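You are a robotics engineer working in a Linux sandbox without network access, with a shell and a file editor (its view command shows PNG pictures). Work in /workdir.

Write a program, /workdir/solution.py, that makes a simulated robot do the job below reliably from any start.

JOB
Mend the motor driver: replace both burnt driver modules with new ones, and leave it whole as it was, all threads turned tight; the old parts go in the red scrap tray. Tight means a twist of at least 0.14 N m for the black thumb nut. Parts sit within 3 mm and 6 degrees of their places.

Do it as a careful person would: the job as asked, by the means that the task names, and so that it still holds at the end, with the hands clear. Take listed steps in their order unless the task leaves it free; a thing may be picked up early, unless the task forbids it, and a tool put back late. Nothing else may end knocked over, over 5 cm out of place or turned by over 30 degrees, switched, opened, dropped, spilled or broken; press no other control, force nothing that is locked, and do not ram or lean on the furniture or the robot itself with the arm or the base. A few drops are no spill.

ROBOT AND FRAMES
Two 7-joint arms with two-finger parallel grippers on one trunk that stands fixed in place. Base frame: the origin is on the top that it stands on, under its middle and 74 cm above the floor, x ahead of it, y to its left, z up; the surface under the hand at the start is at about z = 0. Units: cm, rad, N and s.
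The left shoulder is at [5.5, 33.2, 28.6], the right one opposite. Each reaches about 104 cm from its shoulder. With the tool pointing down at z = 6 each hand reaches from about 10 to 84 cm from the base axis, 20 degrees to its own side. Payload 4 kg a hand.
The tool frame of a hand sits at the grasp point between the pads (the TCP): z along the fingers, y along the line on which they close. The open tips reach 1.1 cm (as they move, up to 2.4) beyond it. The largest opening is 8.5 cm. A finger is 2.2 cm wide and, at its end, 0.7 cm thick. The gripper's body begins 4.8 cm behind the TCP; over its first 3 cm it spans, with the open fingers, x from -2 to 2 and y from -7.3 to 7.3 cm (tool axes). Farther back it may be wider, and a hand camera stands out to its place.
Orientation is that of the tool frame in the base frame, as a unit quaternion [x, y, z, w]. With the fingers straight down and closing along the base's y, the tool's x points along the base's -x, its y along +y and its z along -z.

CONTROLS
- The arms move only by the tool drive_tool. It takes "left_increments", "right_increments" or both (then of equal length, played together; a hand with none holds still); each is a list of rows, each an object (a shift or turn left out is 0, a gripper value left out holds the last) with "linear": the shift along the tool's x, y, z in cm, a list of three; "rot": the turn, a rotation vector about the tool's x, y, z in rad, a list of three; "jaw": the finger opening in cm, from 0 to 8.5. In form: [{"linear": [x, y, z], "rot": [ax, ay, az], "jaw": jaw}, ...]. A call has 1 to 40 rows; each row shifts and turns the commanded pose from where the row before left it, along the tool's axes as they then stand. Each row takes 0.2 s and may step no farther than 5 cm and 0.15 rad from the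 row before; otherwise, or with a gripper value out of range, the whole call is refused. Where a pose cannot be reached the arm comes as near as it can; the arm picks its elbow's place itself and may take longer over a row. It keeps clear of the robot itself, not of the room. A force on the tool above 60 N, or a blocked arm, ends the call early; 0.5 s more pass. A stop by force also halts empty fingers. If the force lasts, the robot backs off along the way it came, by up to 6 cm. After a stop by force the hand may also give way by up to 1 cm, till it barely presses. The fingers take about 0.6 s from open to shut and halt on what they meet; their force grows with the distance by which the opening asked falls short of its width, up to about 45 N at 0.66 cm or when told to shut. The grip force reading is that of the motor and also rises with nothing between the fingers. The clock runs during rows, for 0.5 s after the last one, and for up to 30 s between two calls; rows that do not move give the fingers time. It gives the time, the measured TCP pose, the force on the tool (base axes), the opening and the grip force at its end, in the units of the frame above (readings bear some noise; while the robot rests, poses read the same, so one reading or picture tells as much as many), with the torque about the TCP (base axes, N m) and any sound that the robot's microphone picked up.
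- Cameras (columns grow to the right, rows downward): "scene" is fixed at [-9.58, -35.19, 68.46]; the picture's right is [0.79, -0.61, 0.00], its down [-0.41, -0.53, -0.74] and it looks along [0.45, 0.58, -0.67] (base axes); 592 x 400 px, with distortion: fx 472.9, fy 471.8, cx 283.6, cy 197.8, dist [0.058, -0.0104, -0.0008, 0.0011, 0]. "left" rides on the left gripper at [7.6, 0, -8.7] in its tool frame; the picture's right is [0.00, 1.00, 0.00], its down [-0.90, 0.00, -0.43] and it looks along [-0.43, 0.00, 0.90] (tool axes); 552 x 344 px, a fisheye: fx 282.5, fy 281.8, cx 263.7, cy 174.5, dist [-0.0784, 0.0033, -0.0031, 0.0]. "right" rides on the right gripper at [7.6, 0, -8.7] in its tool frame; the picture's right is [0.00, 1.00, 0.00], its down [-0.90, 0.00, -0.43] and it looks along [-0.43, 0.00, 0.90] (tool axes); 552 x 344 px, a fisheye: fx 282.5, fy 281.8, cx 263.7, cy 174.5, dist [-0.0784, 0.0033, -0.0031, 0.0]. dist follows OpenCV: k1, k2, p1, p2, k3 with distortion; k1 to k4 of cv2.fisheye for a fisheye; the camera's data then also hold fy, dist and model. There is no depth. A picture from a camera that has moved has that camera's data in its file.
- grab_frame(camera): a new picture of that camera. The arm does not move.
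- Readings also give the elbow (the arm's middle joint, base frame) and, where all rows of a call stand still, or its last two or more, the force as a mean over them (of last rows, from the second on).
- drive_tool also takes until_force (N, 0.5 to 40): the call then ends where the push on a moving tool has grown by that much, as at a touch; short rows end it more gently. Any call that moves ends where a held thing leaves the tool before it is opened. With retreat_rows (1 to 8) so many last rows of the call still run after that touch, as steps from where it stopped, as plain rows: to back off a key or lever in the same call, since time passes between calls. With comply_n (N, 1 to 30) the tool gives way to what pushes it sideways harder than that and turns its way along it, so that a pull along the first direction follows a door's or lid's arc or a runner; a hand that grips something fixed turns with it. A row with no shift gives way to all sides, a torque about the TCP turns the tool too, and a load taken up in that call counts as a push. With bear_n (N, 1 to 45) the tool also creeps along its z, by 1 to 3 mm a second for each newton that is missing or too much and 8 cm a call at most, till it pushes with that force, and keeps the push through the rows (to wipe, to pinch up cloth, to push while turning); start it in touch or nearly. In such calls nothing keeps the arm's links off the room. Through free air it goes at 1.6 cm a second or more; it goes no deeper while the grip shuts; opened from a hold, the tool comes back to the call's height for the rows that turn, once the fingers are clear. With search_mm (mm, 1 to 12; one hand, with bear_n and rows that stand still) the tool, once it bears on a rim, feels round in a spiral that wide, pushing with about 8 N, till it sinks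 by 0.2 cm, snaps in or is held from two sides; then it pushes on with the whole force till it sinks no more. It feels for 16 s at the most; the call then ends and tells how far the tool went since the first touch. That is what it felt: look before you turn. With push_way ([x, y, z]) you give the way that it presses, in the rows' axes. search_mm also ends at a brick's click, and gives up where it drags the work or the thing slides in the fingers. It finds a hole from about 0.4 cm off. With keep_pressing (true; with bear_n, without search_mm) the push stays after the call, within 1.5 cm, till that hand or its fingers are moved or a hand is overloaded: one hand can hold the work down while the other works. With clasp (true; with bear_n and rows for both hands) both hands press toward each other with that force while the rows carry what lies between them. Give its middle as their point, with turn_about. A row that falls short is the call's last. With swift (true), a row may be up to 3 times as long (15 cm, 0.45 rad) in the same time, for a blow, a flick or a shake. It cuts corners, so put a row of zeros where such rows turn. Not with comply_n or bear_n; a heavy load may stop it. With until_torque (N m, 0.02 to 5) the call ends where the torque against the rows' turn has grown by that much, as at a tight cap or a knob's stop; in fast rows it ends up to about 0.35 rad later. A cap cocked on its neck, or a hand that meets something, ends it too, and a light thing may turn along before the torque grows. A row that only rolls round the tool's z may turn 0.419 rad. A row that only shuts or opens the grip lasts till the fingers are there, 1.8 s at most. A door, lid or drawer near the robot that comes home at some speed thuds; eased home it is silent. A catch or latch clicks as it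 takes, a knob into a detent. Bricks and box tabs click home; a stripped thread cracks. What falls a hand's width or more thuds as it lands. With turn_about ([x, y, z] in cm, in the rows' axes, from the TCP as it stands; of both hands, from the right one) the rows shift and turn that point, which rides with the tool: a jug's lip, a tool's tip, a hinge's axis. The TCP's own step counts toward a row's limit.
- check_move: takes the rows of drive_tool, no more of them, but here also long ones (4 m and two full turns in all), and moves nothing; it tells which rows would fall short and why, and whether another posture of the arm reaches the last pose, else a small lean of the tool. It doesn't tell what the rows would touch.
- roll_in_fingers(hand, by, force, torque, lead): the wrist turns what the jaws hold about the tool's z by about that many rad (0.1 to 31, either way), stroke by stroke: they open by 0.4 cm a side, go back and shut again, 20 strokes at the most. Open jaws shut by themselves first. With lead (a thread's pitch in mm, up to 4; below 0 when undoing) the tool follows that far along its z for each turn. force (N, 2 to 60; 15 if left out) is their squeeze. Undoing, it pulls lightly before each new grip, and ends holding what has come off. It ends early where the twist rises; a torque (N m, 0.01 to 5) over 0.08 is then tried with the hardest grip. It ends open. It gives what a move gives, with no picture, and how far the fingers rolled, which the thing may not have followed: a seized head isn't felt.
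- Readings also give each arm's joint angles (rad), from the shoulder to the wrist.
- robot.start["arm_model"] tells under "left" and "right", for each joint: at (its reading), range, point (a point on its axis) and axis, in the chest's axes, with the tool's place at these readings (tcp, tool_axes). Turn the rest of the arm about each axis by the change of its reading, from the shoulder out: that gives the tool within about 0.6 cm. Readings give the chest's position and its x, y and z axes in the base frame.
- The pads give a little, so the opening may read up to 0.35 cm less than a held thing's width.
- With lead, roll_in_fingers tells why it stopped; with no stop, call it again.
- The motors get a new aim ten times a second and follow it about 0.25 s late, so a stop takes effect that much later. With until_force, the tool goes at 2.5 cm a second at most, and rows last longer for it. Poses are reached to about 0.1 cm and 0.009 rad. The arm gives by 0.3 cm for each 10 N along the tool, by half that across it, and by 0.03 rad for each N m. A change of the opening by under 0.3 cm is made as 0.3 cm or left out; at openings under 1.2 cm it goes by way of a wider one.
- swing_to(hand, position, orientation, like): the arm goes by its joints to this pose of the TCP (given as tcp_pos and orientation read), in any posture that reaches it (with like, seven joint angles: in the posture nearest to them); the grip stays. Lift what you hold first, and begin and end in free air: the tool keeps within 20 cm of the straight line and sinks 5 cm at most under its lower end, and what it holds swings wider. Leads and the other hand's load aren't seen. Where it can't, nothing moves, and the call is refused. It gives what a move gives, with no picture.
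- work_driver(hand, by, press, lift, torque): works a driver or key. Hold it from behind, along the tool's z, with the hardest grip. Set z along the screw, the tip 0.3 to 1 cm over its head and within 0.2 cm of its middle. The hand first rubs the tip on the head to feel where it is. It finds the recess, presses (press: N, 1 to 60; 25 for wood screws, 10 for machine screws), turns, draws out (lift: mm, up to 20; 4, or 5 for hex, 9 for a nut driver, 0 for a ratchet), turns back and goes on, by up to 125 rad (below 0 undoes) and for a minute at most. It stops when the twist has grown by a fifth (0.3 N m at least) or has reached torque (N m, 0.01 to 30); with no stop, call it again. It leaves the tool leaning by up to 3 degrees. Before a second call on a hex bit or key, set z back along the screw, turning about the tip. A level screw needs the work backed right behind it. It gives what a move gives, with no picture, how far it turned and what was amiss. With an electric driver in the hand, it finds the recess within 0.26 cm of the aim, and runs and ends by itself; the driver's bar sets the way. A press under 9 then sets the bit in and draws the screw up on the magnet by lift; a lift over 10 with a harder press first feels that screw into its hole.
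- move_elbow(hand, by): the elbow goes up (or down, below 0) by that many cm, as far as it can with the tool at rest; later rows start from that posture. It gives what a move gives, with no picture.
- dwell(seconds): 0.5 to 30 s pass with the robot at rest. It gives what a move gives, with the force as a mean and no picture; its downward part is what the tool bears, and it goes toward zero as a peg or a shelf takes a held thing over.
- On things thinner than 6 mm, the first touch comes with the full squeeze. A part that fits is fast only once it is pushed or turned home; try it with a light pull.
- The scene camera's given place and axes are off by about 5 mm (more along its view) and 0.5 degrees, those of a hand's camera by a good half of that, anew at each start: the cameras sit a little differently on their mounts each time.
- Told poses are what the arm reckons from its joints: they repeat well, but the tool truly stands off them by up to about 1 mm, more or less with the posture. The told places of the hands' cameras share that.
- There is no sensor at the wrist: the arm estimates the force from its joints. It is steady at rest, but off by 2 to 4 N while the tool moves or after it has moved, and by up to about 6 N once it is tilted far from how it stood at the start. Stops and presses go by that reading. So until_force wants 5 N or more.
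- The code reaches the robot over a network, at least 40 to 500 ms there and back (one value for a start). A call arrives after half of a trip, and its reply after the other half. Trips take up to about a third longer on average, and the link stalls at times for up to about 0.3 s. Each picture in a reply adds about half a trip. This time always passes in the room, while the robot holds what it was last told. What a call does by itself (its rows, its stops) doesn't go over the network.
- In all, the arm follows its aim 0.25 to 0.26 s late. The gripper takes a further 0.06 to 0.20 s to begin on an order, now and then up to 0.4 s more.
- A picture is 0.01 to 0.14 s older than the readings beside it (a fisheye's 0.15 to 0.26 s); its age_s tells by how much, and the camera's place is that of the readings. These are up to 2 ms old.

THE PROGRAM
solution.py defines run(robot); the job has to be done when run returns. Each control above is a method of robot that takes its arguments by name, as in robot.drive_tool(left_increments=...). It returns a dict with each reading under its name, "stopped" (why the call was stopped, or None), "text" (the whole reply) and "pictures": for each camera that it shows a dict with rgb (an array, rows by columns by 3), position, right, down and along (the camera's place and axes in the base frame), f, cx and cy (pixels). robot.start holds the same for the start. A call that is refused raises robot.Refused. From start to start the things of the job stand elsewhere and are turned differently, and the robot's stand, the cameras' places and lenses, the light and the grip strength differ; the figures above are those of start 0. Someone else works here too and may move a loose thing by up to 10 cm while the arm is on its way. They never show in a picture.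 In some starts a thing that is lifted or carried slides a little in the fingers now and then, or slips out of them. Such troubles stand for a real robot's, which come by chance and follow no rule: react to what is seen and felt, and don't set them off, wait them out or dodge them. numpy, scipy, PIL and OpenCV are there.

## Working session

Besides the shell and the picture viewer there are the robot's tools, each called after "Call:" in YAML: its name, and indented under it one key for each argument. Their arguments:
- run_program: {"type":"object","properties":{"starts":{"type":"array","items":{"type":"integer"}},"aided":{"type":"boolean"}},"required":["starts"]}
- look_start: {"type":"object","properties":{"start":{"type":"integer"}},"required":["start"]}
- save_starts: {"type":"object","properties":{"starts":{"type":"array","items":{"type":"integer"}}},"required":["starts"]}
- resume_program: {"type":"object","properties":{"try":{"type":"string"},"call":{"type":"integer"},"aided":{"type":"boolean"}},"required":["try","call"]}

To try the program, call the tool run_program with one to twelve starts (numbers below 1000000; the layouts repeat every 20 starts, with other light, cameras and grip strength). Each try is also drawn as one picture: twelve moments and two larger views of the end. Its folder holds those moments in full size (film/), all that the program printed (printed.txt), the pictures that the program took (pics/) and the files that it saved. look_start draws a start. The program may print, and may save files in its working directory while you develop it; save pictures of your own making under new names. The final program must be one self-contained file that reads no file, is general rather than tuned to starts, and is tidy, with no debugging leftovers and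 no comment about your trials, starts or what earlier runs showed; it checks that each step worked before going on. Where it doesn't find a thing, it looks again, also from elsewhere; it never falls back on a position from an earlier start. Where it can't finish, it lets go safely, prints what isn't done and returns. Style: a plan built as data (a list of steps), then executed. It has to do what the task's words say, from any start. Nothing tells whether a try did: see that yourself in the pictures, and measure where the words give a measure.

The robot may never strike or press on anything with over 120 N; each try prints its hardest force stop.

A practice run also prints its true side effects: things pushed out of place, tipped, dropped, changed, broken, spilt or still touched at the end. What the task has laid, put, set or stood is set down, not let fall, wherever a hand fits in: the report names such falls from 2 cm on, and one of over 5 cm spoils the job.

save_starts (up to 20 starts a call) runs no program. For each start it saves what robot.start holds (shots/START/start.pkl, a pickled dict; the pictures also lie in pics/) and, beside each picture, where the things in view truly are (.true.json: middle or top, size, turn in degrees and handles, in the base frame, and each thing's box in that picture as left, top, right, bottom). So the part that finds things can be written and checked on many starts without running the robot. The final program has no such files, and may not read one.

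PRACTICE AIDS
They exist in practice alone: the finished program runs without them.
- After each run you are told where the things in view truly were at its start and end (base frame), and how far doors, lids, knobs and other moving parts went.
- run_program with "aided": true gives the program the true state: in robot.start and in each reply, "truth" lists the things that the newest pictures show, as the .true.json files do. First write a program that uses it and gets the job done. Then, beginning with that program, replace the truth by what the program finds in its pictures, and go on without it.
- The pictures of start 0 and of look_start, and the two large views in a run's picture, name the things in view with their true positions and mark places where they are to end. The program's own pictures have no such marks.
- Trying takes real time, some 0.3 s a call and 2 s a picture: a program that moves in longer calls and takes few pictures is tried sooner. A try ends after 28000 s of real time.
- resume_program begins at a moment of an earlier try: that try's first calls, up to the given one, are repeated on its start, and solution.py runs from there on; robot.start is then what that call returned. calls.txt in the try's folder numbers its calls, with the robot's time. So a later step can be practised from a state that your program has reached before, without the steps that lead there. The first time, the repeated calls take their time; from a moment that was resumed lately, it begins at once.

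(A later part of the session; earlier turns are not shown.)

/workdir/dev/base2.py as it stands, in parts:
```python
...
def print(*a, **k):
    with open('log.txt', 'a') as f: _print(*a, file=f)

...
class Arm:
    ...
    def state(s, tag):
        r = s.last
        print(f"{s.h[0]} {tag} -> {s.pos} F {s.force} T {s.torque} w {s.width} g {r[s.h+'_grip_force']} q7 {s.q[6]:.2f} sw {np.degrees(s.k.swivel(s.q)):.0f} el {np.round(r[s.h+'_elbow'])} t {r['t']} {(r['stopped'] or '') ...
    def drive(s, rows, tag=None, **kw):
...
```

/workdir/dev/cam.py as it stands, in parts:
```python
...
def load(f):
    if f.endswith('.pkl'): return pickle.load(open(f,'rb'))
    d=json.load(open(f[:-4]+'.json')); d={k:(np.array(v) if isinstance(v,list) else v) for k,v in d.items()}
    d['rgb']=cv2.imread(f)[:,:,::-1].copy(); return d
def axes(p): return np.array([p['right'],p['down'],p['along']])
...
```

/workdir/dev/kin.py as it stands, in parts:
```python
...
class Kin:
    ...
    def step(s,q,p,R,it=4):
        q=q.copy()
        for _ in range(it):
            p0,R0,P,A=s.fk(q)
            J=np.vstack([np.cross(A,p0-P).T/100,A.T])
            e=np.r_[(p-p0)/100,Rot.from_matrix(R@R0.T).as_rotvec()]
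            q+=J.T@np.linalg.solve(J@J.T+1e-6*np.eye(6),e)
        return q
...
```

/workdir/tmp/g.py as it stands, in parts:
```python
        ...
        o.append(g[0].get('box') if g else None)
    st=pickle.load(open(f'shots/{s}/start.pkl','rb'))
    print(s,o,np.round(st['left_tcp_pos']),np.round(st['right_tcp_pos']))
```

View /workdir/tmp/m.png

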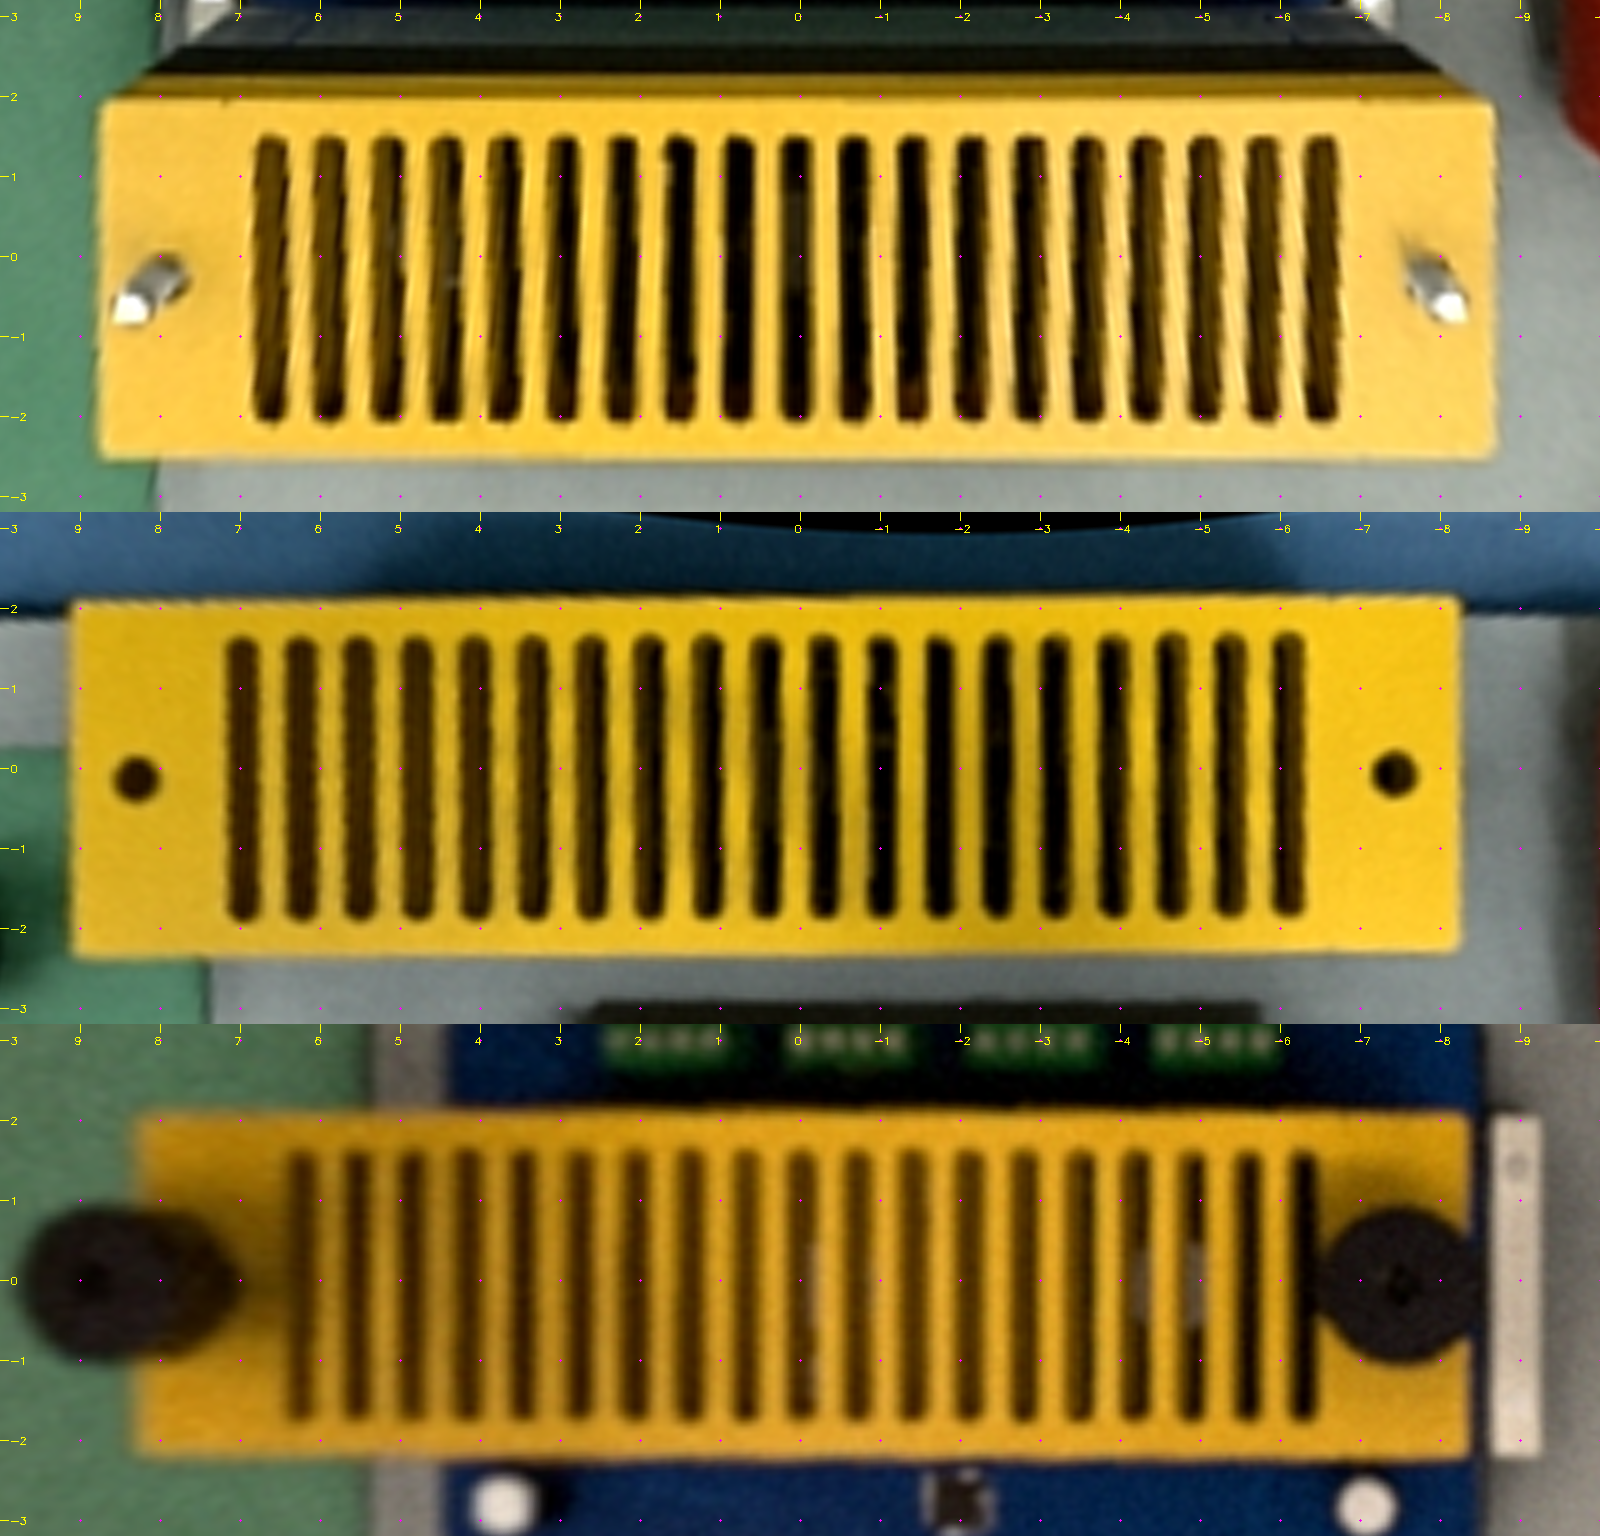

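```bash
cd /workdir; mkdir -p src; cat > src/a_head.py <<'EOF'
"""Mend the motor driver: open it, swap the burnt modules, close it and tighten its nuts.

Lengths are in cm, forces in N. A pose is a pair (place, axes) in the base frame.
"""
import time

import cv2
import numpy as np
from scipy.optimize import least_squares
from scipy.spatial.transform import Rotation

X, Y, Z = np.eye(3)


class Trouble(Exception):
    """A step did not work and cannot be put right."""


# ---------------------------------------------------------------- geometry

def unit(v):
    return np.asarray(v, float) / (np.linalg.norm(v) + 1e-12)


def turn(vector):
    return Rotation.from_rotvec(vector).as_matrix()


def about(axis, degrees):
    return turn(unit(axis) * np.radians(degrees))


def down(yaw):
    """Tool axes with the fingers down; the hand camera stands out opposite to `yaw`."""
    return about(Z, yaw) @ np.diag([-1.0, 1.0, -1.0])


def heading(v):
    return np.degrees(np.arctan2(v[1], v[0]))


def wrap(degrees, period=360):
    return (degrees + period / 2) % period - period / 2


def angle(a, b):
    return np.degrees(np.arctan2(np.linalg.norm(np.cross(a, b)), np.dot(a, b)))


def flat(v):
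    return np.array([v[0], v[1], 0.0])


def swing_twist(start, end):
    """Split the turn between two tool frames into a tilt of z and a roll about it."""
    tilt = unit(np.cross(start[:, 2], end[:, 2])) * np.radians(angle(start[:, 2], end[:, 2]))
    rest = (turn(tilt) @ start).T @ end
    return tilt, np.arctan2(rest[1, 0], rest[0, 0])


class Pose:
    """A frame: its origin and its axes (as columns)."""

    def __init__(self, place, axes=np.eye(3)):
        self.place, self.axes = np.array(place, float), axes

    def __call__(self, points):
        return np.asarray(points, float) @ self.axes.T + self.place

    def __matmul__(self, other):
        return Pose(self(other.place), self.axes @ other.axes)

    def inverse(self):
        return Pose(-self.place @ self.axes, self.axes.T)

    def nudged(self, step):
        """Shifted by step[:3] and turned by step[3:] about its own origin, in base axes."""
        return Pose(self.place + step[:3], turn(step[3:]) @ self.axes)

    @property
    def yaw(self):
        return heading(self.axes[:, 0])
EOF
cat > src/b_view.py <<'EOF'


# ---------------------------------------------------------------- pictures

class View:
    """A picture and where it was taken; `mount` corrects the told place of the camera."""

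    def __init__(self, picture, mount=np.zeros(6)):
        self.picture = picture
        self.rgb = picture['rgb'].astype(np.float32)
        self.focal = np.array([picture['f'], picture.get('fy', picture['f'])])
        self.middle = np.array([picture['cx'], picture['cy']])
        self.told = Pose(picture['position'], np.array([picture[k] for k in ('right', 'down', 'along')]).T)
        self.remount(mount)

    def remount(self, mount):
        self.camera = self.told @ Pose(mount[:3], turn(mount[3:]))

    def bend(self, off_axis):
        """Distance from the picture's middle, in focal lengths, of a ray at this angle."""
        k = self.picture['dist']
        if len(k) == 4:
            return off_axis * np.polyval([*k[::-1], 1], off_axis ** 2)
        r = np.tan(np.minimum(off_axis, 1.0))
        return r * np.polyval([k[1], k[0], 1], r ** 2)

    def project(self, points):
        local = self.camera.inverse()(points)
        r = np.linalg.norm(local[..., :2], axis=-1, keepdims=True) + 1e-9
        return self.middle + self.focal * local[..., :2] / r * self.bend(np.arctan2(r, local[..., 2:]))

    def on_level(self, pixel, z):
        """The point at height z that a pixel shows."""
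        offset = (np.asarray(pixel) - self.middle) / self.focal
        angles = np.linspace(0, 1.4, 400)
        off_axis = np.interp(np.linalg.norm(offset), self.bend(angles), angles)
        ray = self.camera.axes @ np.r_[unit(offset) * np.sin(off_axis), np.cos(off_axis)]
        return self.camera.place + ray * (z - self.camera.place[2]) / min(ray[2], -1e-3)

    def sample(self, image, pixels):
        pixels = pixels.astype(np.float32)
        return cv2.remap(image, pixels[..., 0], pixels[..., 1], cv2.INTER_LINEAR)

    def patches(self, mask, z, gap=0.0, cell=0.1):
        """The mask's patches as they would lie at height z: (pose, length, width, area) of each."""
        corner = self.camera.place[:2] - 30 + unit(self.camera.axes[:2, 2]) * (0 if len(self.picture['dist']) == 4 else 45)
        xs, ys = np.meshgrid(*(np.arange(c - 15, c + 75, cell) for c in corner))
        plan = self.sample(mask.astype(np.uint8), self.project(np.dstack([xs, ys, np.full_like(xs, z)])))
        plan = cv2.morphologyEx(plan, cv2.MORPH_CLOSE, disc(gap / cell))
        found = []
        for outline in cv2.findContours(plan, cv2.RETR_EXTERNAL, cv2.CHAIN_APPROX_SIMPLE)[0]:
            middle, (a, b), degrees = cv2.minAreaRect(outline)
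            pose = Pose([*(corner - 15 + np.array(middle) * cell), z], about(Z, wrap(degrees + 90 * (a > b), 180)))
            found.append((pose, max(a, b) * cell, min(a, b) * cell, cv2.contourArea(outline) * cell ** 2))
        return found


def disc(width):
    size = int(width) // 2 * 2 + 1
    return cv2.getStructuringElement(cv2.MORPH_ELLIPSE, (size, size))


def ramp(value, low, high):
    return np.clip((value - low) / (high - low), 0, 1)


def yellow(view):
    r, g, b = cv2.split(view.rgb)
    return (r > 70) & (b < 0.55 * g) & (g > 0.55 * r) & (g < 0.95 * r)
EOF
cat > tmp/t1.py <<'EOF'
import pickle,json,sys
exec(open('src/a_head.py').read()+open('src/b_view.py').read())
np.set_printoptions(suppress=True,precision=2,linewidth=200)
for s in range(40):
    st=pickle.load(open(f'shots/{s}/start.pkl','rb'))
    j=json.load(open(f'shots/{s}/pics/000_scene.true.json')); j=j if isinstance(j,list) else j.get('things',j)
    C=np.array([t for t in j if 'guard' in t['name']][0]['centre'])
    o=[]
    for c in ('scene','left','right'):
        v=View(st['pictures'][c])
        P=[p for p in v.patches(yellow(v),7.3,0.9) if p[3]>30]
        o.append(c[0]+' '+' '.join(f"({p[0].place[0]-C[0]:.1f},{p[0].place[1]-C[1]:.1f},{p[0].yaw:.0f} {p[1]:.1f}x{p[2]:.1f})" for p in P if 12<p[1]<22 and p[2]<9))
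    print(s,' | '.join(o))
EOF
time python3 tmp/t1.py
```

```text
0 s (-0.6,-0.1,-1 18.0x5.2) | l (0.1,-0.2,0 17.9x4.7) | r (0.1,-0.2,0 17.9x4.8)
1 s (0.7,1.1,1 19.1x6.2) (-5.9,-41.5,-66 12.1x7.7) | l  | r (-0.2,0.1,0 18.5x5.0) (2.3,-41.7,-16 15.7x8.3)
2 s (0.1,-0.8,0 18.6x5.1) | l (-0.0,-0.0,0 17.2x4.7) | r (-0.3,-0.1,0 17.8x4.7)
3 s (-0.6,-0.0,0 18.3x5.1) | l  | r (1.7,2.5,21 14.8x5.1) (3.5,-42.0,-19 16.8x6.5)
4 s (-0.4,0.6,0 18.0x5.4) | l (0.3,-0.2,0 17.4x4.6) (0.4,-28.5,-90 12.3x6.3) | r (0.1,-0.1,0 18.1x4.8)
5 s (-1.4,-0.1,0 18.0x5.3) | l (-0.1,-0.1,0 18.1x4.9) | r (-0.0,-0.5,0 17.5x4.6)
6 s (-0.6,-0.8,1 18.8x6.9) (-7.8,-46.1,-74 14.3x4.9) | l (-0.3,-0.4,-1 17.8x4.8) | r (-0.4,0.1,0 18.1x4.8)
7 s (0.4,-0.4,0 17.7x5.1) | l (0.2,-0.3,0 17.6x4.6) | r (0.1,-0.6,0 17.7x4.7)
8 s (1.6,1.8,0 19.8x7.2) (-8.9,-47.8,-79 14.7x4.3) | l (0.0,0.2,0 17.2x4.6) | r (0.2,-0.0,0 18.0x4.7)
9 s (-0.3,-0.3,1 18.3x5.9) (-5.3,-30.2,-90 14.1x8.2) | l (3.5,-30.0,33 12.6x6.3) | r (-0.3,-0.4,0 17.9x4.9)
10 s (-0.2,0.1,0 18.4x5.8) | l (24.8,55.8,-90 14.7x7.8) (-0.3,0.1,0 17.6x4.9) | r (0.1,-0.3,-0 17.8x4.9)
11 s (1.8,2.7,0 20.4x7.0) (-7.6,-43.3,-68 14.6x4.0) | l (-0.0,-0.4,0 17.4x4.9) (-1.0,-31.2,-90 12.8x7.4) | r (0.3,-0.3,1 17.9x4.8)
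12 s (0.6,-0.3,0 18.1x5.6) | l (0.2,0.7,0 17.0x4.7) | r (-0.1,0.5,0 18.3x4.8)
13 s (-0.0,0.6,0 17.4x4.8) | l (0.3,0.1,1 17.7x4.8) | r (-0.1,-0.2,0 17.5x4.7)
14 s  | l (0.0,0.1,0 17.7x5.1) (-1.2,-30.4,-90 12.3x8.9) | r (-0.4,0.1,0 17.9x4.7)
15 s (0.1,0.8,0 18.1x5.2) | l  | r (0.4,-0.2,-0 17.8x4.8) (3.4,-41.3,-16 15.4x7.5)
16 s (-0.6,0.1,0 18.8x5.7) | l (22.3,55.6,-90 14.2x5.1) (0.2,-0.0,0 17.5x4.7) (0.2,-28.5,-90 12.2x6.5) | r (0.1,-0.1,0 18.0x4.6)
17 s  | l (0.2,0.4,0 17.5x4.9) (-0.6,-28.3,-90 12.2x5.7) | r (0.1,0.2,0 17.6x4.7)
18 s (-0.4,0.3,-1 18.2x5.2) | l (0.1,-0.4,0 17.5x4.7) | r (0.3,-0.7,0 17.5x4.7)
19 s (-0.7,0.3,0 17.7x5.1) | l (0.4,0.0,-2 17.9x4.7) | r (0.5,-0.6,0 17.2x4.6)
20 s (0.2,0.4,0 18.3x5.1) (-1.7,-26.7,-90 13.0x5.9) | l (0.1,-0.1,0 17.8x4.6) | r (0.0,-0.4,0 17.6x4.7)
21 s (-1.4,-0.2,-1 20.2x7.5) (-12.9,-44.0,-74 16.1x6.7) | l (2.0,-30.6,41 14.1x8.9) | r (-0.6,0.4,-0 18.2x5.0) (2.3,-41.6,-18 16.4x7.9)
22 s (-0.7,-1.2,0 17.7x5.1) | l (-0.5,0.4,0 17.4x4.9) (-1.0,-31.0,-90 12.7x8.7) | r (-0.4,0.2,0 18.2x4.8)
23 s (-0.2,0.6,1 19.5x6.8) | l (-0.4,0.5,0 17.0x4.8) | r (1.5,2.5,21 15.2x4.8) (3.4,-41.7,-19 16.7x6.5)
24 s (1.0,-0.7,0 19.1x5.4) | l  | r (-0.2,0.1,0 17.9x4.8)
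25 s (0.4,1.5,-1 19.0x6.7) | l (-0.0,-0.1,0 17.5x5.0) | r (-0.2,-0.5,0 17.7x4.8)
26 s (-0.1,-0.5,0 17.7x5.2) | l (-0.0,0.1,0 17.6x4.8) | r (-0.5,0.1,-0 18.0x5.0)
27 s (0.1,0.5,0 18.1x5.1) | l (-0.1,-0.4,-0 17.5x4.7) | r (-0.2,0.0,0 17.9x4.6)
28 s (-0.0,0.1,0 17.9x5.2) | l (-0.0,-0.3,0 17.5x4.8) | r (-0.4,-0.3,0 17.7x4.8)
29 s (0.1,0.3,0 17.7x5.3) | l  | r (0.1,-2.5,1 14.6x4.7)
30 s (0.2,0.5,-1 19.2x6.7) | l  | r (-0.3,-0.2,1 17.7x4.7)
31 s (0.5,1.5,-1 20.3x6.8) (-8.8,-45.0,-70 14.5x3.8) | l (0.2,0.2,0 17.3x4.9) | r (0.2,-0.6,0 17.7x4.7)
32 s (2.6,2.3,-1 19.5x6.8) (-4.5,-45.1,-56 14.0x7.1) | l (0.2,0.3,0 17.5x4.6) | r (-0.1,-0.1,0 17.9x4.9)
33 s (-0.1,-0.3,-1 18.9x5.1) | l (-0.4,0.1,0 17.4x4.7) (-0.3,-28.7,-90 12.2x7.2) | r (-0.0,-0.4,0 17.5x4.7)
34 s (1.3,-1.3,0 17.9x5.7) | l  | r (-0.0,-0.4,0 17.6x4.6)
35 s (-0.2,0.9,-1 18.8x5.8) | l  | r (0.1,0.2,0 16.6x4.7) (3.1,-41.5,-19 16.6x7.1)
36 s (-0.7,-0.5,0 17.8x5.0) | l (0.3,-0.2,0 17.6x5.0) | r (-0.2,-0.3,0 17.6x4.8)
37 s (0.4,0.5,0 18.0x5.5) | l (21.0,57.0,-90 13.1x4.1) (0.3,-0.1,0 17.8x5.0) | r (0.1,-0.8,0 17.5x4.7)
38 s (-1.1,-1.1,0 18.1x5.2) | l (-0.5,-0.3,0 18.1x4.8) | r (-0.1,0.5,-0 18.1x4.9)
39 s (-0.1,0.4,0 18.0x5.6) | l (0.2,0.6,0 17.2x4.7) | r (0.0,-0.2,0 17.8x4.6)
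real	0m9.826s
user	0m8.871s
sys	0m1.227s
```

```bash
cd /workdir; cat > src/c_edges.py <<'EOF'


# ---------------------------------------------------------------- plates, by their edges

PLATE_HALF = np.array([2.2, 8.6])
STUD_Y = 7.8
SLOTS = np.arange(-9, 10) * 0.72


def plate_rim():
    """Points on the rim of a plate's top face, each with its outward normal."""
    w, l = PLATE_HALF
    rim = [([s * w, y, 0], s * X) for s in (-1, 1) for y in np.linspace(-8, 8, 33)]
    return rim + [([x, s * l, 0], s * Y) for s in (-1, 1) for x in np.linspace(-1.9, 1.9, 16)]


def guard_slots():
    sides = [([x, y + s * 0.19, 0], -s * Y) for y in SLOTS for s in (-1, 1) for x in (-1.1, 0, 1.1)]
    return sides + [([s * 1.75, y, 0], -s * X) for y in SLOTS for s in (-1, 1)]


def find_edges(view, image, pose, marks, reach):
    """Where, within `reach` of each mark, the image falls most steeply along the mark's normal."""
    points, normals = (np.array(a, float) for a in zip(*marks))
    offsets = np.arange(-reach, reach + 0.01, 0.02)
    pixels = view.project(pose(points[:, None] + normals[:, None] * offsets[:, None]))
    fall = -np.gradient(cv2.GaussianBlur(view.sample(image, pixels), (0, 0), 2.5, sigmaY=0.01), axis=1)
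    best = fall.argmax(axis=1)
    inside = ((pixels > 2) & (pixels < np.array(image.shape[::-1]) - 3)).all(axis=(1, 2))
    clear = inside & (best > 0) & (best < len(offsets) - 1) & (fall.max(axis=1) > 0.3 * np.median(fall.max(axis=1)))
    tangent = view.project(pose(points + 0.05 * np.cross(Z, normals))) - view.project(pose(points))
    across = tangent[:, ::-1] * [1, -1] / np.linalg.norm(tangent, axis=1, keepdims=True)
    return points[clear], pixels[np.arange(len(best)), best][clear], across[clear]


def fit_edges(views, images, pose, stages, free, mount=None):
    """Fit a pose (and the camera's mount, if given) to edges; also gives the share of marks that agree."""
    free = np.array(free, bool)
    numbers = np.r_[np.zeros(free.sum()), [] if mount is None else mount]

    def apply(numbers):
        step = np.zeros(6)
        step[free] = numbers[:free.sum()]
        for view in views if mount is not None else ():
            view.remount(numbers[-6:])
        return pose.nudged(step)

    def misses(numbers):
        now = apply(numbers)
        gaps = [((view.project(now(points)) - pixels) * across).sum(axis=1)
                for view, (points, pixels, across) in zip(views, edges)]
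        return np.concatenate(gaps + [numbers * 0.1])

    for marks, reach in stages:
        edges = [find_edges(view, image, apply(numbers), marks, reach) for view, image in zip(views, images)]
        numbers = least_squares(misses, numbers, loss='cauchy', f_scale=0.3 + 2 * reach, x_scale='jac').x
    share = (np.abs(misses(numbers)[:-len(numbers)]) < 1).sum() / (len(marks) * len(views))
    return apply(numbers), share, numbers[-6:]


def guard_image(view):
    return 2 * view.rgb[..., 0] - view.rgb[..., 2]


GUARD_STAGES = [(plate_rim(), 0.9), (plate_rim(), 0.4), (plate_rim() + guard_slots(), 0.24), (plate_rim() + guard_slots(), 0.16)]
EOF
cat > tmp/lib.py <<'EOF'
import pickle,json,sys,glob,os
exec(''.join(open(f).read() for f in sorted(glob.glob('/workdir/src/[a-e]_*.py'))))
np.set_printoptions(suppress=True,precision=3,linewidth=200)
def L(f): return pickle.load(open(f,'rb'))
def T(p,n): return [t for t in p['truth'] if n in t['name'] and 'centre' in t]
EOF
cat > tmp/t2.py <<'EOF'
exec(open('tmp/lib.py').read())
M={}
for s in [0,3,9,12,17,18]:
    R=f'runs/014_start{s}/'
    pics=[L(R+f'cal{i}.pkl') for i in range(4)]
    C=np.array(T(pics[0],'guard')[0]['centre']); C[2]=7.5
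    vs=[View(p) for p in pics]
    t=time.time()
    pose,share,m=fit_edges(vs,[guard_image(v) for v in vs],Pose(C+[0.3,-0.2,0]),GUARD_STAGES,[1,1,0,0,0,1],np.zeros(6))
    print(s,pose.place-C,round(pose.yaw,2),round(share,2),'mount',m[:3],np.degrees(m[3:]),round(time.time()-t,2))
    M[s]=m
    for n in ['cal0','cal1','cal2','cal3','survey','nut0_above','nut0_up','nut1_above','stack_top','stack_above','stack_up','stack_left','open_180']:
        p=L(R+n+'.pkl'); g=T(p,'guard')[0]; c=np.array(g['centre']); c[2]=g['foot_top_z'][1]
        v=View(p,m)
        q,sh,_=fit_edges([v],[guard_image(v)],Pose(c),GUARD_STAGES[1:],[1,1,0,0,0,1])
        q2,sh2,_=fit_edges([v],[guard_image(v)],Pose(c),GUARD_STAGES[1:],[1,1,1,0,0,1])
        print(f'    {n:12s}',q.place-c,f'{q.yaw:.2f} {g["yaw"]+90} {sh:.2f}   free z',q2.place-c,f'{sh2:.2f}')
pickle.dump(M,open('tmp/mounts.pkl','wb'))
EOF
time python3 tmp/t2.py
```

```text
0 [-0.024 -0.009  0.   ] 0.02 0.92 mount [-0.05  -0.199  0.201] [ 0.061  0.157 -0.162] 0.09
    cal0         [-0.021 -0.009  0.   ] -0.00 0.0 0.92   free z [-0.041 -0.009 -0.041] 0.92
    cal1         [-0.021 -0.009  0.   ] 0.06 0.0 0.92   free z [-0.019 -0.009  0.008] 0.92
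    cal2         [-0.024 -0.008  0.   ] 0.01 0.0 0.94   free z [-0.025 -0.006 -0.005] 0.94
    cal3         [-0.023 -0.009  0.   ] 0.01 0.0 0.92   free z [-0.024 -0.005  0.01 ] 0.92
    survey       [-0.071 -0.053  0.   ] 0.13 0.0 0.90   free z [-0.074 -0.027 -0.013] 0.90
    nut0_above   [-0.003 -0.02   0.   ] -0.01 0.0 0.84   free z [-0.004 -0.046  0.028] 0.84
    nut0_up      [-0.069 -0.099  0.   ] 0.03 0.0 0.77   free z [-0.687 -0.028  0.858] 0.44
    nut1_above   [ 0.005 -0.07   0.   ] 0.02 0.0 0.62   free z [ 0.006 -0.069 -0.003] 0.62
    stack_top    [-0.033  0.047  0.   ] 0.18 0.0 1.00   free z [-0.047  0.046 -0.033] 1.00
    stack_above  [-0.053  0.031  0.   ] 0.13 0.0 0.99   free z [-0.052  0.013  0.034] 0.99
    stack_up     [-0.034 -0.089  0.   ] 0.10 0.0 0.50   free z [-0.03  -0.035 -0.078] 0.63
    stack_left   [-0.03  -0.081  0.   ] 0.10 0.0 1.00   free z [-0.03  -0.076 -0.018] 1.00
    open_180     [-0.057 -0.075  0.   ] 0.16 0.0 1.00   free z [-0.061 -0.072 -0.073] 1.00
3 [-0.04  -0.325  0.   ] 3.25 0.62 mount [-0.896  0.779  0.674] [ 1.357  2.84  -2.74 ] 0.17
    cal0         [-0.082 -0.356  0.   ] 2.62 0.0 0.92   free z [-0.22  -0.384 -0.331] 0.93
    cal1         [-0.293 -0.066  0.   ] 2.37 0.0 0.79   free z [0.197 0.287 0.888] 0.50
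    cal2         [-0.07   0.256  0.   ] 3.42 0.0 0.76   free z [-0.044 -0.331 -0.098] 0.74
    cal3         [-0.01  -0.304  0.   ] 3.50 0.0 0.77   free z [-0.011 -0.373 -0.267] 0.84
    survey       [-0.177 -0.067  0.   ] -0.95 0.0 0.58   free z [-0.434  0.581 -0.684] 0.56
    nut0_above   [-0.399 -0.017  0.   ] 3.27 0.0 0.60   free z [-0.423  0.081 -0.246] 0.64
    nut0_up      [-0.07  -0.003  0.   ] 2.81 0.0 0.75   free z [-0.64   0.006  0.809] 0.54
    nut1_above   [0.544 0.529 0.   ] 3.65 0.0 0.56   free z [ 0.542  0.521 -0.05 ] 0.57
    stack_top    [-0.228 -0.058  0.   ] 2.37 0.0 0.81   free z [-0.364 -0.078 -0.242] 0.91
    stack_above  [ 0.121 -0.237  0.   ] 3.21 0.0 0.62   free z [ 0.109 -0.08   0.034] 0.47
    stack_up     [0.011 4.836 0.   ] 2.48 0.0 0.16   free z [ 0.186 -0.184 -0.233] 0.40
    stack_left   [-0.023  0.205  0.   ] 3.65 0.0 0.65   free z [-0.055  0.427 -0.347] 0.95
    open_180     [-0.571  0.464  0.   ] 3.53 0.0 0.95   free z [-0.572  0.465 -0.094] 0.97
9 [-0.006 -0.003  0.   ] 0.01 0.92 mount [-0.182 -0.174  0.171] [-0.86   0.232 -0.088] 0.09
    cal0         [ 0.009 -0.003  0.   ] -0.02 0.0 0.92   free z [-0.039 -0.003 -0.102] 0.92
    cal1         [-0.011  0.004  0.   ] 0.03 0.0 0.92   free z [-0.008  0.005  0.007] 0.92
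    cal2         [-0.01  -0.007  0.   ] 0.03 0.0 0.94   free z [-0.009 -0.017  0.023] 0.94
    cal3         [-0.003 -0.005  0.   ] 0.03 0.0 0.92   free z [-0.003 -0.002  0.009] 0.92
    survey       [-0.036 -0.139  0.   ] 0.16 0.0 0.90   free z [-0.072 -0.063 -0.095] 0.91
    nut0_above   [ 0.005 -0.011  0.   ] 0.10 0.0 0.82   free z [ 0.01  -0.152  0.141] 0.82
    nut0_up      [-0.123 -0.106  0.   ] 0.10 0.0 0.77   free z [-0.618  0.193  0.739] 0.44
    nut1_above   [-0.023 -0.12   0.   ] 0.03 0.0 0.60   free z [-0.023 -0.109 -0.046] 0.60
    stack_top    [ 0.    -0.167  0.   ] 0.15 0.0 1.00   free z [-0.003 -0.167 -0.005] 1.00
    stack_above  [ 0.049 -0.116  0.   ] 0.27 0.0 0.98   free z [ 0.049 -0.112 -0.007] 0.99
    stack_up     [ 0.039 -0.11   0.   ] 0.12 0.0 0.60   free z [ 0.039 -0.064 -0.051] 0.67
    stack_left   [ 0.001 -0.085  0.   ] 0.11 0.0 0.92   free z [-0.002 -0.05  -0.092] 1.00
    open_180     [ 0.018 -0.068  0.   ] 0.17 0.0 0.99   free z [ 0.019 -0.052 -0.182] 1.00
12 [-0.034  0.023  0.   ] 0.44 0.93 mount [ 0.213  0.127 -0.666] [-0.256 -0.294 -0.547] 0.1
    cal0         [0.079 0.025 0.   ] 0.07 0.0 0.81   free z [ 1.211 -0.82   2.337] 0.55
    cal1         [-0.03   0.026  0.   ] 0.46 0.0 0.92   free z [-0.023  0.024  0.016] 0.92
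    cal2         [-0.035  0.022  0.   ] 0.44 0.0 0.94   free z [-0.036  0.02   0.004] 0.94
    cal3         [-0.031  0.023  0.   ] 0.45 0.0 0.94   free z [-0.031  0.021 -0.001] 0.94
    survey       [-0.184 -0.077  0.   ] 0.64 0.0 0.84   free z [-0.082 -0.195  0.254] 0.87
    nut0_above   [-0.087 -0.444  0.   ] 0.33 0.0 0.51   free z [-0.088 -0.078  0.058] 0.76
    nut0_up      [-0.114  0.056  0.   ] 0.47 0.0 0.78   free z [-0.784  0.052  0.985] 0.52
    nut1_above   [0.025 0.078 0.   ] 0.55 0.0 0.62   free z [0.025 0.078 0.004] 0.62
    stack_top    [-0.067 -0.044  0.   ] 0.63 0.0 1.00   free z [-0.057 -0.044  0.021] 1.00
    stack_above  [-0.078  0.004  0.   ] 0.52 0.0 0.99   free z [-0.078 -0.003  0.019] 0.99
    stack_up     [-0.044 -0.038  0.   ] 0.45 0.0 0.66   free z [-0.04  -0.015 -0.041] 0.71
    stack_left   [-0.06   0.024  0.   ] 0.58 0.0 1.00   free z [-0.061  0.038 -0.042] 1.00
    open_180     [-0.119  0.109  0.   ] 0.58 0.0 1.00   free z [-0.12   0.114 -0.051] 1.00
17 [0.099 0.036 0.   ] 0.23 0.93 mount [-0.121 -0.074 -0.582] [-0.381 -0.138 -0.406] 0.11
    cal0         [0.099 0.036 0.   ] 0.20 0.0 0.93   free z [ 0.072  0.036 -0.056] 0.93
    cal1         [0.1   0.028 0.   ] 0.25 0.0 0.91   free z [ 0.09   0.028 -0.021] 0.91
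    cal2         [0.105 0.039 0.   ] 0.19 0.0 0.94   free z [0.105 0.027 0.037] 0.94
    cal3         [0.09  0.038 0.   ] 0.20 0.0 0.93   free z [0.09  0.04  0.009] 0.92
    survey       [-0.013 -0.067  0.   ] 0.40 0.0 0.87   free z [ 0.054 -0.156  0.168] 0.89
    nut0_above   [ 0.042 -0.08   0.   ] 0.39 0.0 0.78   free z [ 0.045 -0.097  0.043] 0.79
    nut0_up      [-0.28   0.039  0.   ] -0.10 0.0 0.67   free z [-0.66   0.095  1.044] 0.44
    nut1_above   [0.207 0.065 0.   ] -0.01 0.0 0.63   free z [ 0.207  0.069 -0.012] 0.64
    stack_top    [ 0.152 -0.014  0.   ] 0.01 0.0 1.00   free z [ 0.14  -0.015 -0.025] 1.00
    stack_above  [ 0.146 -0.038  0.   ] -0.07 0.0 0.99   free z [ 0.145 -0.031 -0.014] 0.99
    stack_up     [0.114 0.017 0.   ] 0.01 0.0 0.70   free z [ 0.114  0.029 -0.016] 0.73
    stack_left   [0.103 0.023 0.   ] 0.36 0.0 1.00   free z [ 0.102  0.031 -0.021] 1.00
    open_180     [0.045 0.044 0.   ] 0.44 0.0 1.00   free z [ 0.044  0.047 -0.046] 1.00
18 [0.035 0.067 0.   ] 0.35 0.93 mount [ 0.231 -0.396  0.049] [-0.684  0.351 -0.083] 0.1
    cal0         [0.042 0.068 0.   ] 0.45 0.0 0.92   free z [ 0.011  0.068 -0.062] 0.92
    cal1         [0.048 0.076 0.   ] 0.31 0.0 0.92   free z [ 0.042  0.076 -0.01 ] 0.92
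    cal2         [0.022 0.067 0.   ] 0.37 0.0 0.94   free z [0.022 0.059 0.024] 0.94
    cal3         [0.035 0.058 0.   ] 0.34 0.0 0.92   free z [0.037 0.063 0.014] 0.92
    survey       [-0.063 -0.083  0.   ] 0.59 0.0 0.88   free z [-0.075 -0.032 -0.023] 0.88
    nut0_above   [-0.011 -0.554  0.   ] 0.30 0.0 0.76   free z [-0.012 -0.073  0.089] 0.83
    nut0_up      [-0.08   0.018  0.   ] 0.18 0.0 0.80   free z [-0.776  0.024  0.99 ] 0.48
    nut1_above   [ 0.066 -0.003  0.   ] 0.42 0.0 0.62   free z [ 0.064  0.004 -0.033] 0.62
    stack_top    [0.066 0.022 0.   ] 0.66 0.0 1.00   free z [ 0.055  0.022 -0.021] 1.00
    stack_above  [0.038 0.006 0.   ] 0.71 0.0 0.99   free z [0.038 0.001 0.01 ] 0.99
    stack_up     [ 0.005 -0.051  0.   ] 0.57 0.0 0.60   free z [ 0.002 -0.028 -0.035] 0.67
    stack_left   [0.031 0.099 0.   ] 0.42 0.0 1.00   free z [ 0.032  0.107 -0.02 ] 1.00
    open_180     [0.019 0.089 0.   ] 0.46 0.0 1.00   free z [ 0.018  0.094 -0.091] 1.00
real	0m3.684s
user	0m3.638s
sys	0m0.120s
```

```bash
cd /workdir; cat > src/c_edges.py <<'EOF'


# ---------------------------------------------------------------- plates, by their edges

PLATE_HALF = np.array([2.2, 8.6])
STUD_Y = 7.8
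SLOTS = np.arange(-9, 10) * 0.72
RIM = ([([s * PLATE_HALF[0], y, 0], s * X) for s in (-1, 1) for y in np.linspace(-8, 8, 33)]
       + [([x, s * PLATE_HALF[1], 0], s * Y) for s in (-1, 1) for x in np.linspace(-1.9, 1.9, 20)])
SLOT_RIMS = ([([x, y + s * 0.19, 0], -s * Y) for y in SLOTS for s in (-1, 1) for x in (-1.1, 0, 1.1)]
             + [([s * 1.75, y, 0], -s * X) for y in SLOTS for s in (-1, 1)])
SLIDE, SLIDE_AND_RISE, ANY_WAY = [0, 1, 5], [0, 1, 2, 5], [0, 1, 2, 3, 4, 5]


def spread(numbers, free):
    step = np.zeros(6)
    step[free] = numbers
    return step


def find_edges(view, image, pose, marks, reach):
    """Where, within `reach` of each mark, the image falls most steeply along the mark's normal."""
    points, normals = (np.array(a, float) for a in zip(*marks))
    offsets = np.arange(-reach, reach + 0.01, 0.02)
    pixels = view.project(pose(points[:, None] + normals[:, None] * offsets[:, None]))
    fall = -np.gradient(cv2.GaussianBlur(view.sample(image, pixels), (0, 0), 2.5, sigmaY=0.01), axis=1)
    best, steepest = fall.argmax(axis=1), fall.max(axis=1)
    inside = ((pixels > 2) & (pixels < np.array(image.shape[::-1]) - 3)).all(axis=(1, 2))
    clear = inside & (best > 0) & (best < len(offsets) - 1) & (steepest > 0.2 * np.median(steepest))
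    tangent = view.project(pose(points + 0.05 * np.cross(Z, normals))) - view.project(pose(points))
    across = tangent[:, ::-1] * [1, -1] / np.linalg.norm(tangent, axis=1, keepdims=True)
    return points[clear], pixels[np.arange(len(best)), best][clear], across[clear]


def fit_edges(view, image, pose, marks, reaches, free):
    """Move a pose till its marks lie on edges of the image; also gives the share that do."""
    def misses(numbers):
        gaps = ((view.project(pose.nudged(spread(numbers, free))(points)) - pixels) * across).sum(axis=1)
        return np.r_[gaps, numbers * 0.3]

    for reach in reaches:
        points, pixels, across = find_edges(view, image, pose, marks, reach)
        fit = least_squares(misses, np.zeros(len(free)), loss='cauchy', f_scale=0.3 + 2 * reach)
        pose = pose.nudged(spread(fit.x, free))
    return pose, (np.abs(fit.fun[:len(points)]) < 1).sum() / len(marks)


def fit_guard(view, guess, free):
    """The slots repeat, so the fit is begun at several places along the guard."""
    image = 2 * view.rgb[..., 0] - view.rgb[..., 2]
    starts = [guess @ Pose([0, y, 0]) for y in np.arange(-0.75, 0.8, 0.25)]
    fits = [fit_edges(view, image, start, RIM + SLOT_RIMS, (0.34, 0.34, 0.25, 0.16), free) for start in starts]
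    return max(fits, key=lambda fit: fit[1])


def spot_guard(view, z):
    """The yellow patch most like the guard: how unlike it is, and its pose."""
    patches = view.patches(yellow(view), z, gap=0.9)
    return min([(abs(length - 17.5) + abs(width - 4.7), pose) for pose, length, width, _ in patches]
               + [(np.inf, None)], key=lambda patch: patch[0])


def fit_mount(views, poses):
    """The camera's true seat on the hand: the one that makes all views agree on the guard's pose."""
    points = np.array([point for point, _ in RIM[::6]])
    seen = [view.project(pose(points)) for view, pose in zip(views, poses)]
    start = Pose([*poses[0].place[:2], GUARD_TOP], about(Z, poses[0].yaw))

    def misses(numbers):
        guard = start.nudged(spread(numbers[6:], SLIDE))
        for view in views:
            view.remount(numbers[:6])
        return np.concatenate([(view.project(guard(points)) - pixels).ravel() for view, pixels in zip(views, seen)])

    fit = least_squares(misses, np.zeros(9))
    return fit.x[:6], start.nudged(spread(fit.x[6:], SLIDE)), np.sqrt(np.mean(misses(fit.x) ** 2))
GUARD_TOP = 7.5
EOF
cat > tmp/t2.py <<'EOF'
exec(open('tmp/lib.py').read())
M={}
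for s in [0,3,9,12,17,18]:
    R=f'runs/014_start{s}/'
    pics=[L(R+f'{n}.pkl') for n in ['cal1','cal0','cal2','cal3','survey']]
    C=np.array(T(pics[0],'guard')[0]['centre']); C[2]=7.5
    vs=[View(p) for p in pics]
    t=time.time()
    G=[spot_guard(v,7.5) for v in vs]
    F=[fit_guard(v,g[1],ANY_WAY) for v,g in zip(vs,G)]
    m,pose,rms=fit_mount(vs,[f[0] for f in F])
    print(s,pose.place-C,round(pose.yaw,2),'rms',round(rms,2),'mount',m[:3],np.degrees(m[3:]),np.array([f[1] for f in F]),np.array([g[0] for g in G]),round(time.time()-t,2))
    M[s]=m
    for n in ['cal0','cal1','cal2','cal3','survey','nut0_above','nut0_up','nut1_above','stack_top','stack_above','stack_up','stack_left','open_180']:
        p=L(R+n+'.pkl'); g=T(p,'guard')[0]; c=np.array(g['centre']); c[2]=g['foot_top_z'][1]
        v=View(p,m)
        q,sh=fit_guard(v,Pose(c),SLIDE)
        print(f'{n} {q.place[0]-c[0]:.2f} {q.place[1]-c[1]:.2f} {q.yaw:.1f} {sh:.2f}',end=' | ')
    print()
pickle.dump(M,open('tmp/mounts.pkl','wb'))
EOF
time python3 tmp/t2.py; cat > tmp/t3.py <<'EOF'
exec(open('tmp/lib.py').read())
M=L('tmp/mounts.pkl')
for s in M:
    for n in ['mod0_180','mod0_250','mod1_180','open_180']:
        p=L(f'runs/014_start{s}/{n}.pkl'); v=View(p,M[s])
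        for t in T(p,'driver module')[:2]:
            if t['tilt']==42: continue
            P=Pose(np.array(t['centre']),about(Z,t['yaw']))
            pts=[[0,0.2,0.83],[0,-0.7,0.33],[2.5,0,-0.83]] if t['tilt']==0 else [[0,0,0.83],[0,0.9,-0.17],[2.5,0,-0.83]]
            if n=='open_180' or t is T(p,'driver module')[int(n[3])%len(T(p,'driver module'))]: print(s,n,t['name'][:5],t['tilt'],v.sample(v.rgb,v.project(P(pts))[None])[0].round().tolist())
EOF
python3 tmp/t3.py
```

```text
0 [-0.024 -0.008  0.   ] -0.11 rms 0.14 mount [-0.025 -0.19   0.196] [ 0.078  0.081 -0.042] [0.911 0.907 0.934 0.911 0.907] [0.2 0.2 0.1 0.1 0.5] 1.11
cal0 -0.02 -0.00 -0.1 0.91 | cal1 -0.02 -0.01 -0.1 0.91 | cal2 -0.02 -0.01 -0.1 0.93 | cal3 -0.02 -0.01 -0.1 0.91 | survey -0.03 -0.01 -0.0 0.91 | nut0_above 0.01 -0.01 -0.1 0.85 | nut0_up -0.01 -0.09 -0.0 0.86 | nut1_above -0.02 -0.07 -0.1 0.61 | stack_top -0.04 0.05 0.1 1.00 | stack_above -0.06 0.04 -0.0 1.00 | stack_up -0.03 -0.82 0.2 0.55 | stack_left -0.03 -0.08 -0.0 1.00 | open_180 -0.05 -0.10 0.0 1.00 | 
3 [-0.035  0.022  0.   ] -0.11 rms 0.77 mount [ 0.056 -0.375  0.383] [-1.309 -0.263 -0.127] [0.911 0.845 0.938 0.915 0.907] [0.1 0.  0.2 0.2 0.6] 1.11
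cal0 -0.15 0.07 -0.1 0.91 | cal1 -0.05 -0.01 -0.1 0.91 | cal2 -0.03 0.04 -0.2 0.94 | cal3 -0.06 0.03 -0.2 0.90 | survey -0.06 -0.01 -0.0 0.91 | nut0_above -0.01 -0.02 -0.2 0.82 | nut0_up -0.11 0.04 0.3 0.78 | nut1_above -0.02 0.01 0.0 0.53 | stack_top 0.00 0.00 -0.3 1.00 | stack_above -0.02 -0.07 -0.4 0.91 | stack_up -0.11 -0.28 -0.3 0.50 | stack_left -0.07 -0.05 0.1 0.92 | open_180 -0.10 -0.04 0.0 0.81 | 
9 [0.006 0.002 0.   ] -0.2 rms 0.78 mount [-0.027 -0.393  0.195] [-1.523 -0.238  0.035] [0.907 0.841 0.938 0.915 0.915] [0.4 0.4 0.4 0.3 0.5] 1.08
cal0 -0.08 0.06 -0.2 0.91 | cal1 -0.01 0.01 -0.1 0.91 | cal2 -0.01 -0.00 -0.3 0.93 | cal3 -0.00 -0.01 -0.3 0.91 | survey -0.02 -0.06 -0.0 0.91 | nut0_above 0.02 -0.02 -0.2 0.74 | nut0_up -0.14 -0.09 0.3 0.66 | nut1_above -0.08 -0.16 -0.2 0.53 | stack_top 0.00 -0.16 0.0 1.00 | stack_above 0.02 -0.16 -0.0 0.90 | stack_up -0.03 -0.97 -0.1 0.54 | stack_left -0.01 -0.10 -0.2 0.91 | open_180 0.02 -0.12 -0.1 0.80 | 
12 [0.014 0.027 0.   ] -0.14 rms 1.08 mount [ 0.303  0.166 -0.596] [-0.293 -0.576  0.013] [0.795 0.849 0.938 0.934 0.922] [1.6 1.4 1.5 1.4 0.8] 1.31
cal0 -0.10 0.06 -0.2 0.91 | cal1 -0.09 0.03 -0.2 0.91 | cal2 -0.03 0.08 -0.2 0.94 | cal3 -0.03 -0.04 -0.2 0.93 | survey -0.06 0.01 -0.1 0.91 | nut0_above -0.00 0.06 -0.2 0.78 | nut0_up 0.03 0.03 -0.0 0.78 | nut1_above -0.06 0.14 -0.1 0.61 | stack_top -0.12 -0.04 0.0 1.00 | stack_above -0.08 0.06 -0.1 0.99 | stack_up -0.05 -0.00 -0.1 0.58 | stack_left -0.06 0.08 -0.1 1.00 | open_180 -0.17 0.02 -0.0 1.00 | 
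17 [0.145 0.038 0.   ] -0.33 rms 1.06 mount [ 0.008 -0.026 -0.524] [-0.399 -0.522  0.118] [0.818 0.841 0.934 0.926 0.915] [1.1   0.8   1.1   1.1   0.111] 1.18
cal0 0.03 0.09 -0.4 0.91 | cal1 0.04 0.03 -0.3 0.91 | cal2 0.11 0.10 -0.4 0.93 | cal3 0.09 -0.03 -0.4 0.93 | survey 0.11 -0.70 -0.1 0.91 | nut0_above 0.12 0.03 -0.3 0.81 | nut0_up 0.23 0.03 -0.5 0.88 | nut1_above 0.11 0.13 -0.6 0.62 | stack_top 0.09 -0.01 -0.6 1.00 | stack_above 0.13 0.02 -0.7 0.98 | stack_up 0.08 -0.66 -0.6 0.66 | stack_left 0.10 0.09 -0.3 1.00 | open_180 -0.01 -0.05 -0.2 1.00 | 
18 [0.045 0.075 0.   ] -0.08 rms 0.75 mount [ 0.362 -0.597  0.078] [-1.313 -0.046  0.268] [0.907 0.849 0.934 0.919 0.911] [0.4   0.561 0.4   0.3   0.4  ] 1.11
cal0 -0.05 0.12 0.0 0.91 | cal1 0.04 0.08 -0.1 0.91 | cal2 0.03 0.08 -0.1 0.93 | cal3 0.03 0.05 -0.2 0.91 | survey 0.02 0.01 0.1 0.91 | nut0_above 0.05 0.08 -0.1 0.81 | nut0_up -0.03 0.02 -0.0 0.82 | nut1_above -0.02 -0.04 -0.1 0.59 | stack_top 0.06 0.03 0.3 1.00 | stack_above 0.02 -0.03 0.2 0.99 | stack_up -0.04 -0.90 -0.0 0.53 | stack_left 0.02 0.09 -0.1 1.00 | open_180 0.02 0.01 -0.0 0.95 | 
0 mod0_180 red d 0 [[132.0, 187.0, 219.0], [159.0, 31.0, 15.0], [138.0, 145.0, 137.0]]
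0 mod0_250 red d 0 [[136.0, 191.0, 225.0], [164.0, 29.0, 12.0], [143.0, 149.0, 142.0]]
0 mod1_180 red d 180 [[71.0, 70.0, 65.0], [148.0, 93.0, 86.0], [68.0, 98.0, 121.0]]
0 open_180 red d 0 [[130.0, 186.0, 219.0], [173.0, 166.0, 191.0], [34.0, 27.0, 16.0]]
0 open_180 red d 0 [[132.0, 187.0, 219.0], [162.0, 31.0, 13.0], [142.0, 148.0, 140.0]]
3 mod0_180 red d 0 [[136.0, 184.0, 224.0], [163.0, 136.0, 162.0], [142.0, 143.0, 141.0]]
3 mod0_250 red d 0 [[148.0, 201.0, 243.0], [175.0, 91.0, 106.0], [150.0, 151.0, 148.0]]
3 mod1_180 red d 0 [[149.0, 200.0, 241.0], [178.0, 135.0, 155.0], [95.0, 128.0, 161.0]]
3 open_180 red d 0 [[139.0, 189.0, 229.0], [164.0, 176.0, 210.0], [28.0, 19.0, 15.0]]
3 open_180 red d 0 [[54.0, 49.0, 44.0], [71.0, 66.0, 60.0], [118.0, 120.0, 117.0]]
9 mod0_180 red d 0 [[142.0, 185.0, 213.0], [167.0, 160.0, 181.0], [89.0, 111.0, 132.0]]
9 mod0_250 red d 0 [[136.0, 176.0, 203.0], [167.0, 37.0, 30.0], [74.0, 97.0, 118.0]]
9 mod1_180 red d 0 [[121.0, 159.0, 183.0], [147.0, 85.0, 90.0], [125.0, 120.0, 108.0]]
9 open_180 red d 0 [[120.0, 158.0, 180.0], [143.0, 101.0, 116.0], [35.0, 24.0, 12.0]]
9 open_180 red d 0 [[9.0, 6.0, 1.0], [2.0, 0.0, 0.0], [36.0, 46.0, 56.0]]
12 mod0_180 red d 0 [[150.0, 202.0, 248.0], [177.0, 182.0, 219.0], [160.0, 162.0, 162.0]]
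12 mod0_250 red d 0 [[134.0, 182.0, 222.0], [153.0, 54.0, 62.0], [128.0, 131.0, 132.0]]
12 mod1_180 red d 0 [[136.0, 184.0, 225.0], [162.0, 29.0, 23.0], [64.0, 96.0, 127.0]]
12 open_180 red d 0 [[143.0, 186.0, 222.0], [165.0, 175.0, 207.0], [29.0, 21.0, 15.0]]
12 open_180 red d 0 [[13.0, 9.0, 3.0], [3.0, 2.0, 0.0], [126.0, 128.0, 128.0]]
17 open_180 red d 0 [[131.0, 168.0, 192.0], [158.0, 70.0, 73.0], [67.0, 46.0, 24.0]]
18 mod0_180 red d 0 [[146.0, 210.0, 253.0], [166.0, 32.0, 21.0], [96.0, 135.0, 170.0]]
18 mod0_250 red d 0 [[143.0, 204.0, 249.0], [170.0, 39.0, 25.0], [90.0, 126.0, 161.0]]
18 mod1_180 red d 0 [[139.0, 197.0, 240.0], [158.0, 49.0, 38.0], [78.0, 109.0, 138.0]]
18 open_180 red d 0 [[164.0, 232.0, 255.0], [185.0, 117.0, 133.0], [64.0, 52.0, 35.0]]
18 open_180 red d 0 [[161.0, 228.0, 255.0], [195.0, 50.0, 34.0], [152.0, 115.0, 138.0]]
real	0m14.444s
user	0m14.203s
sys	0m0.448s
```

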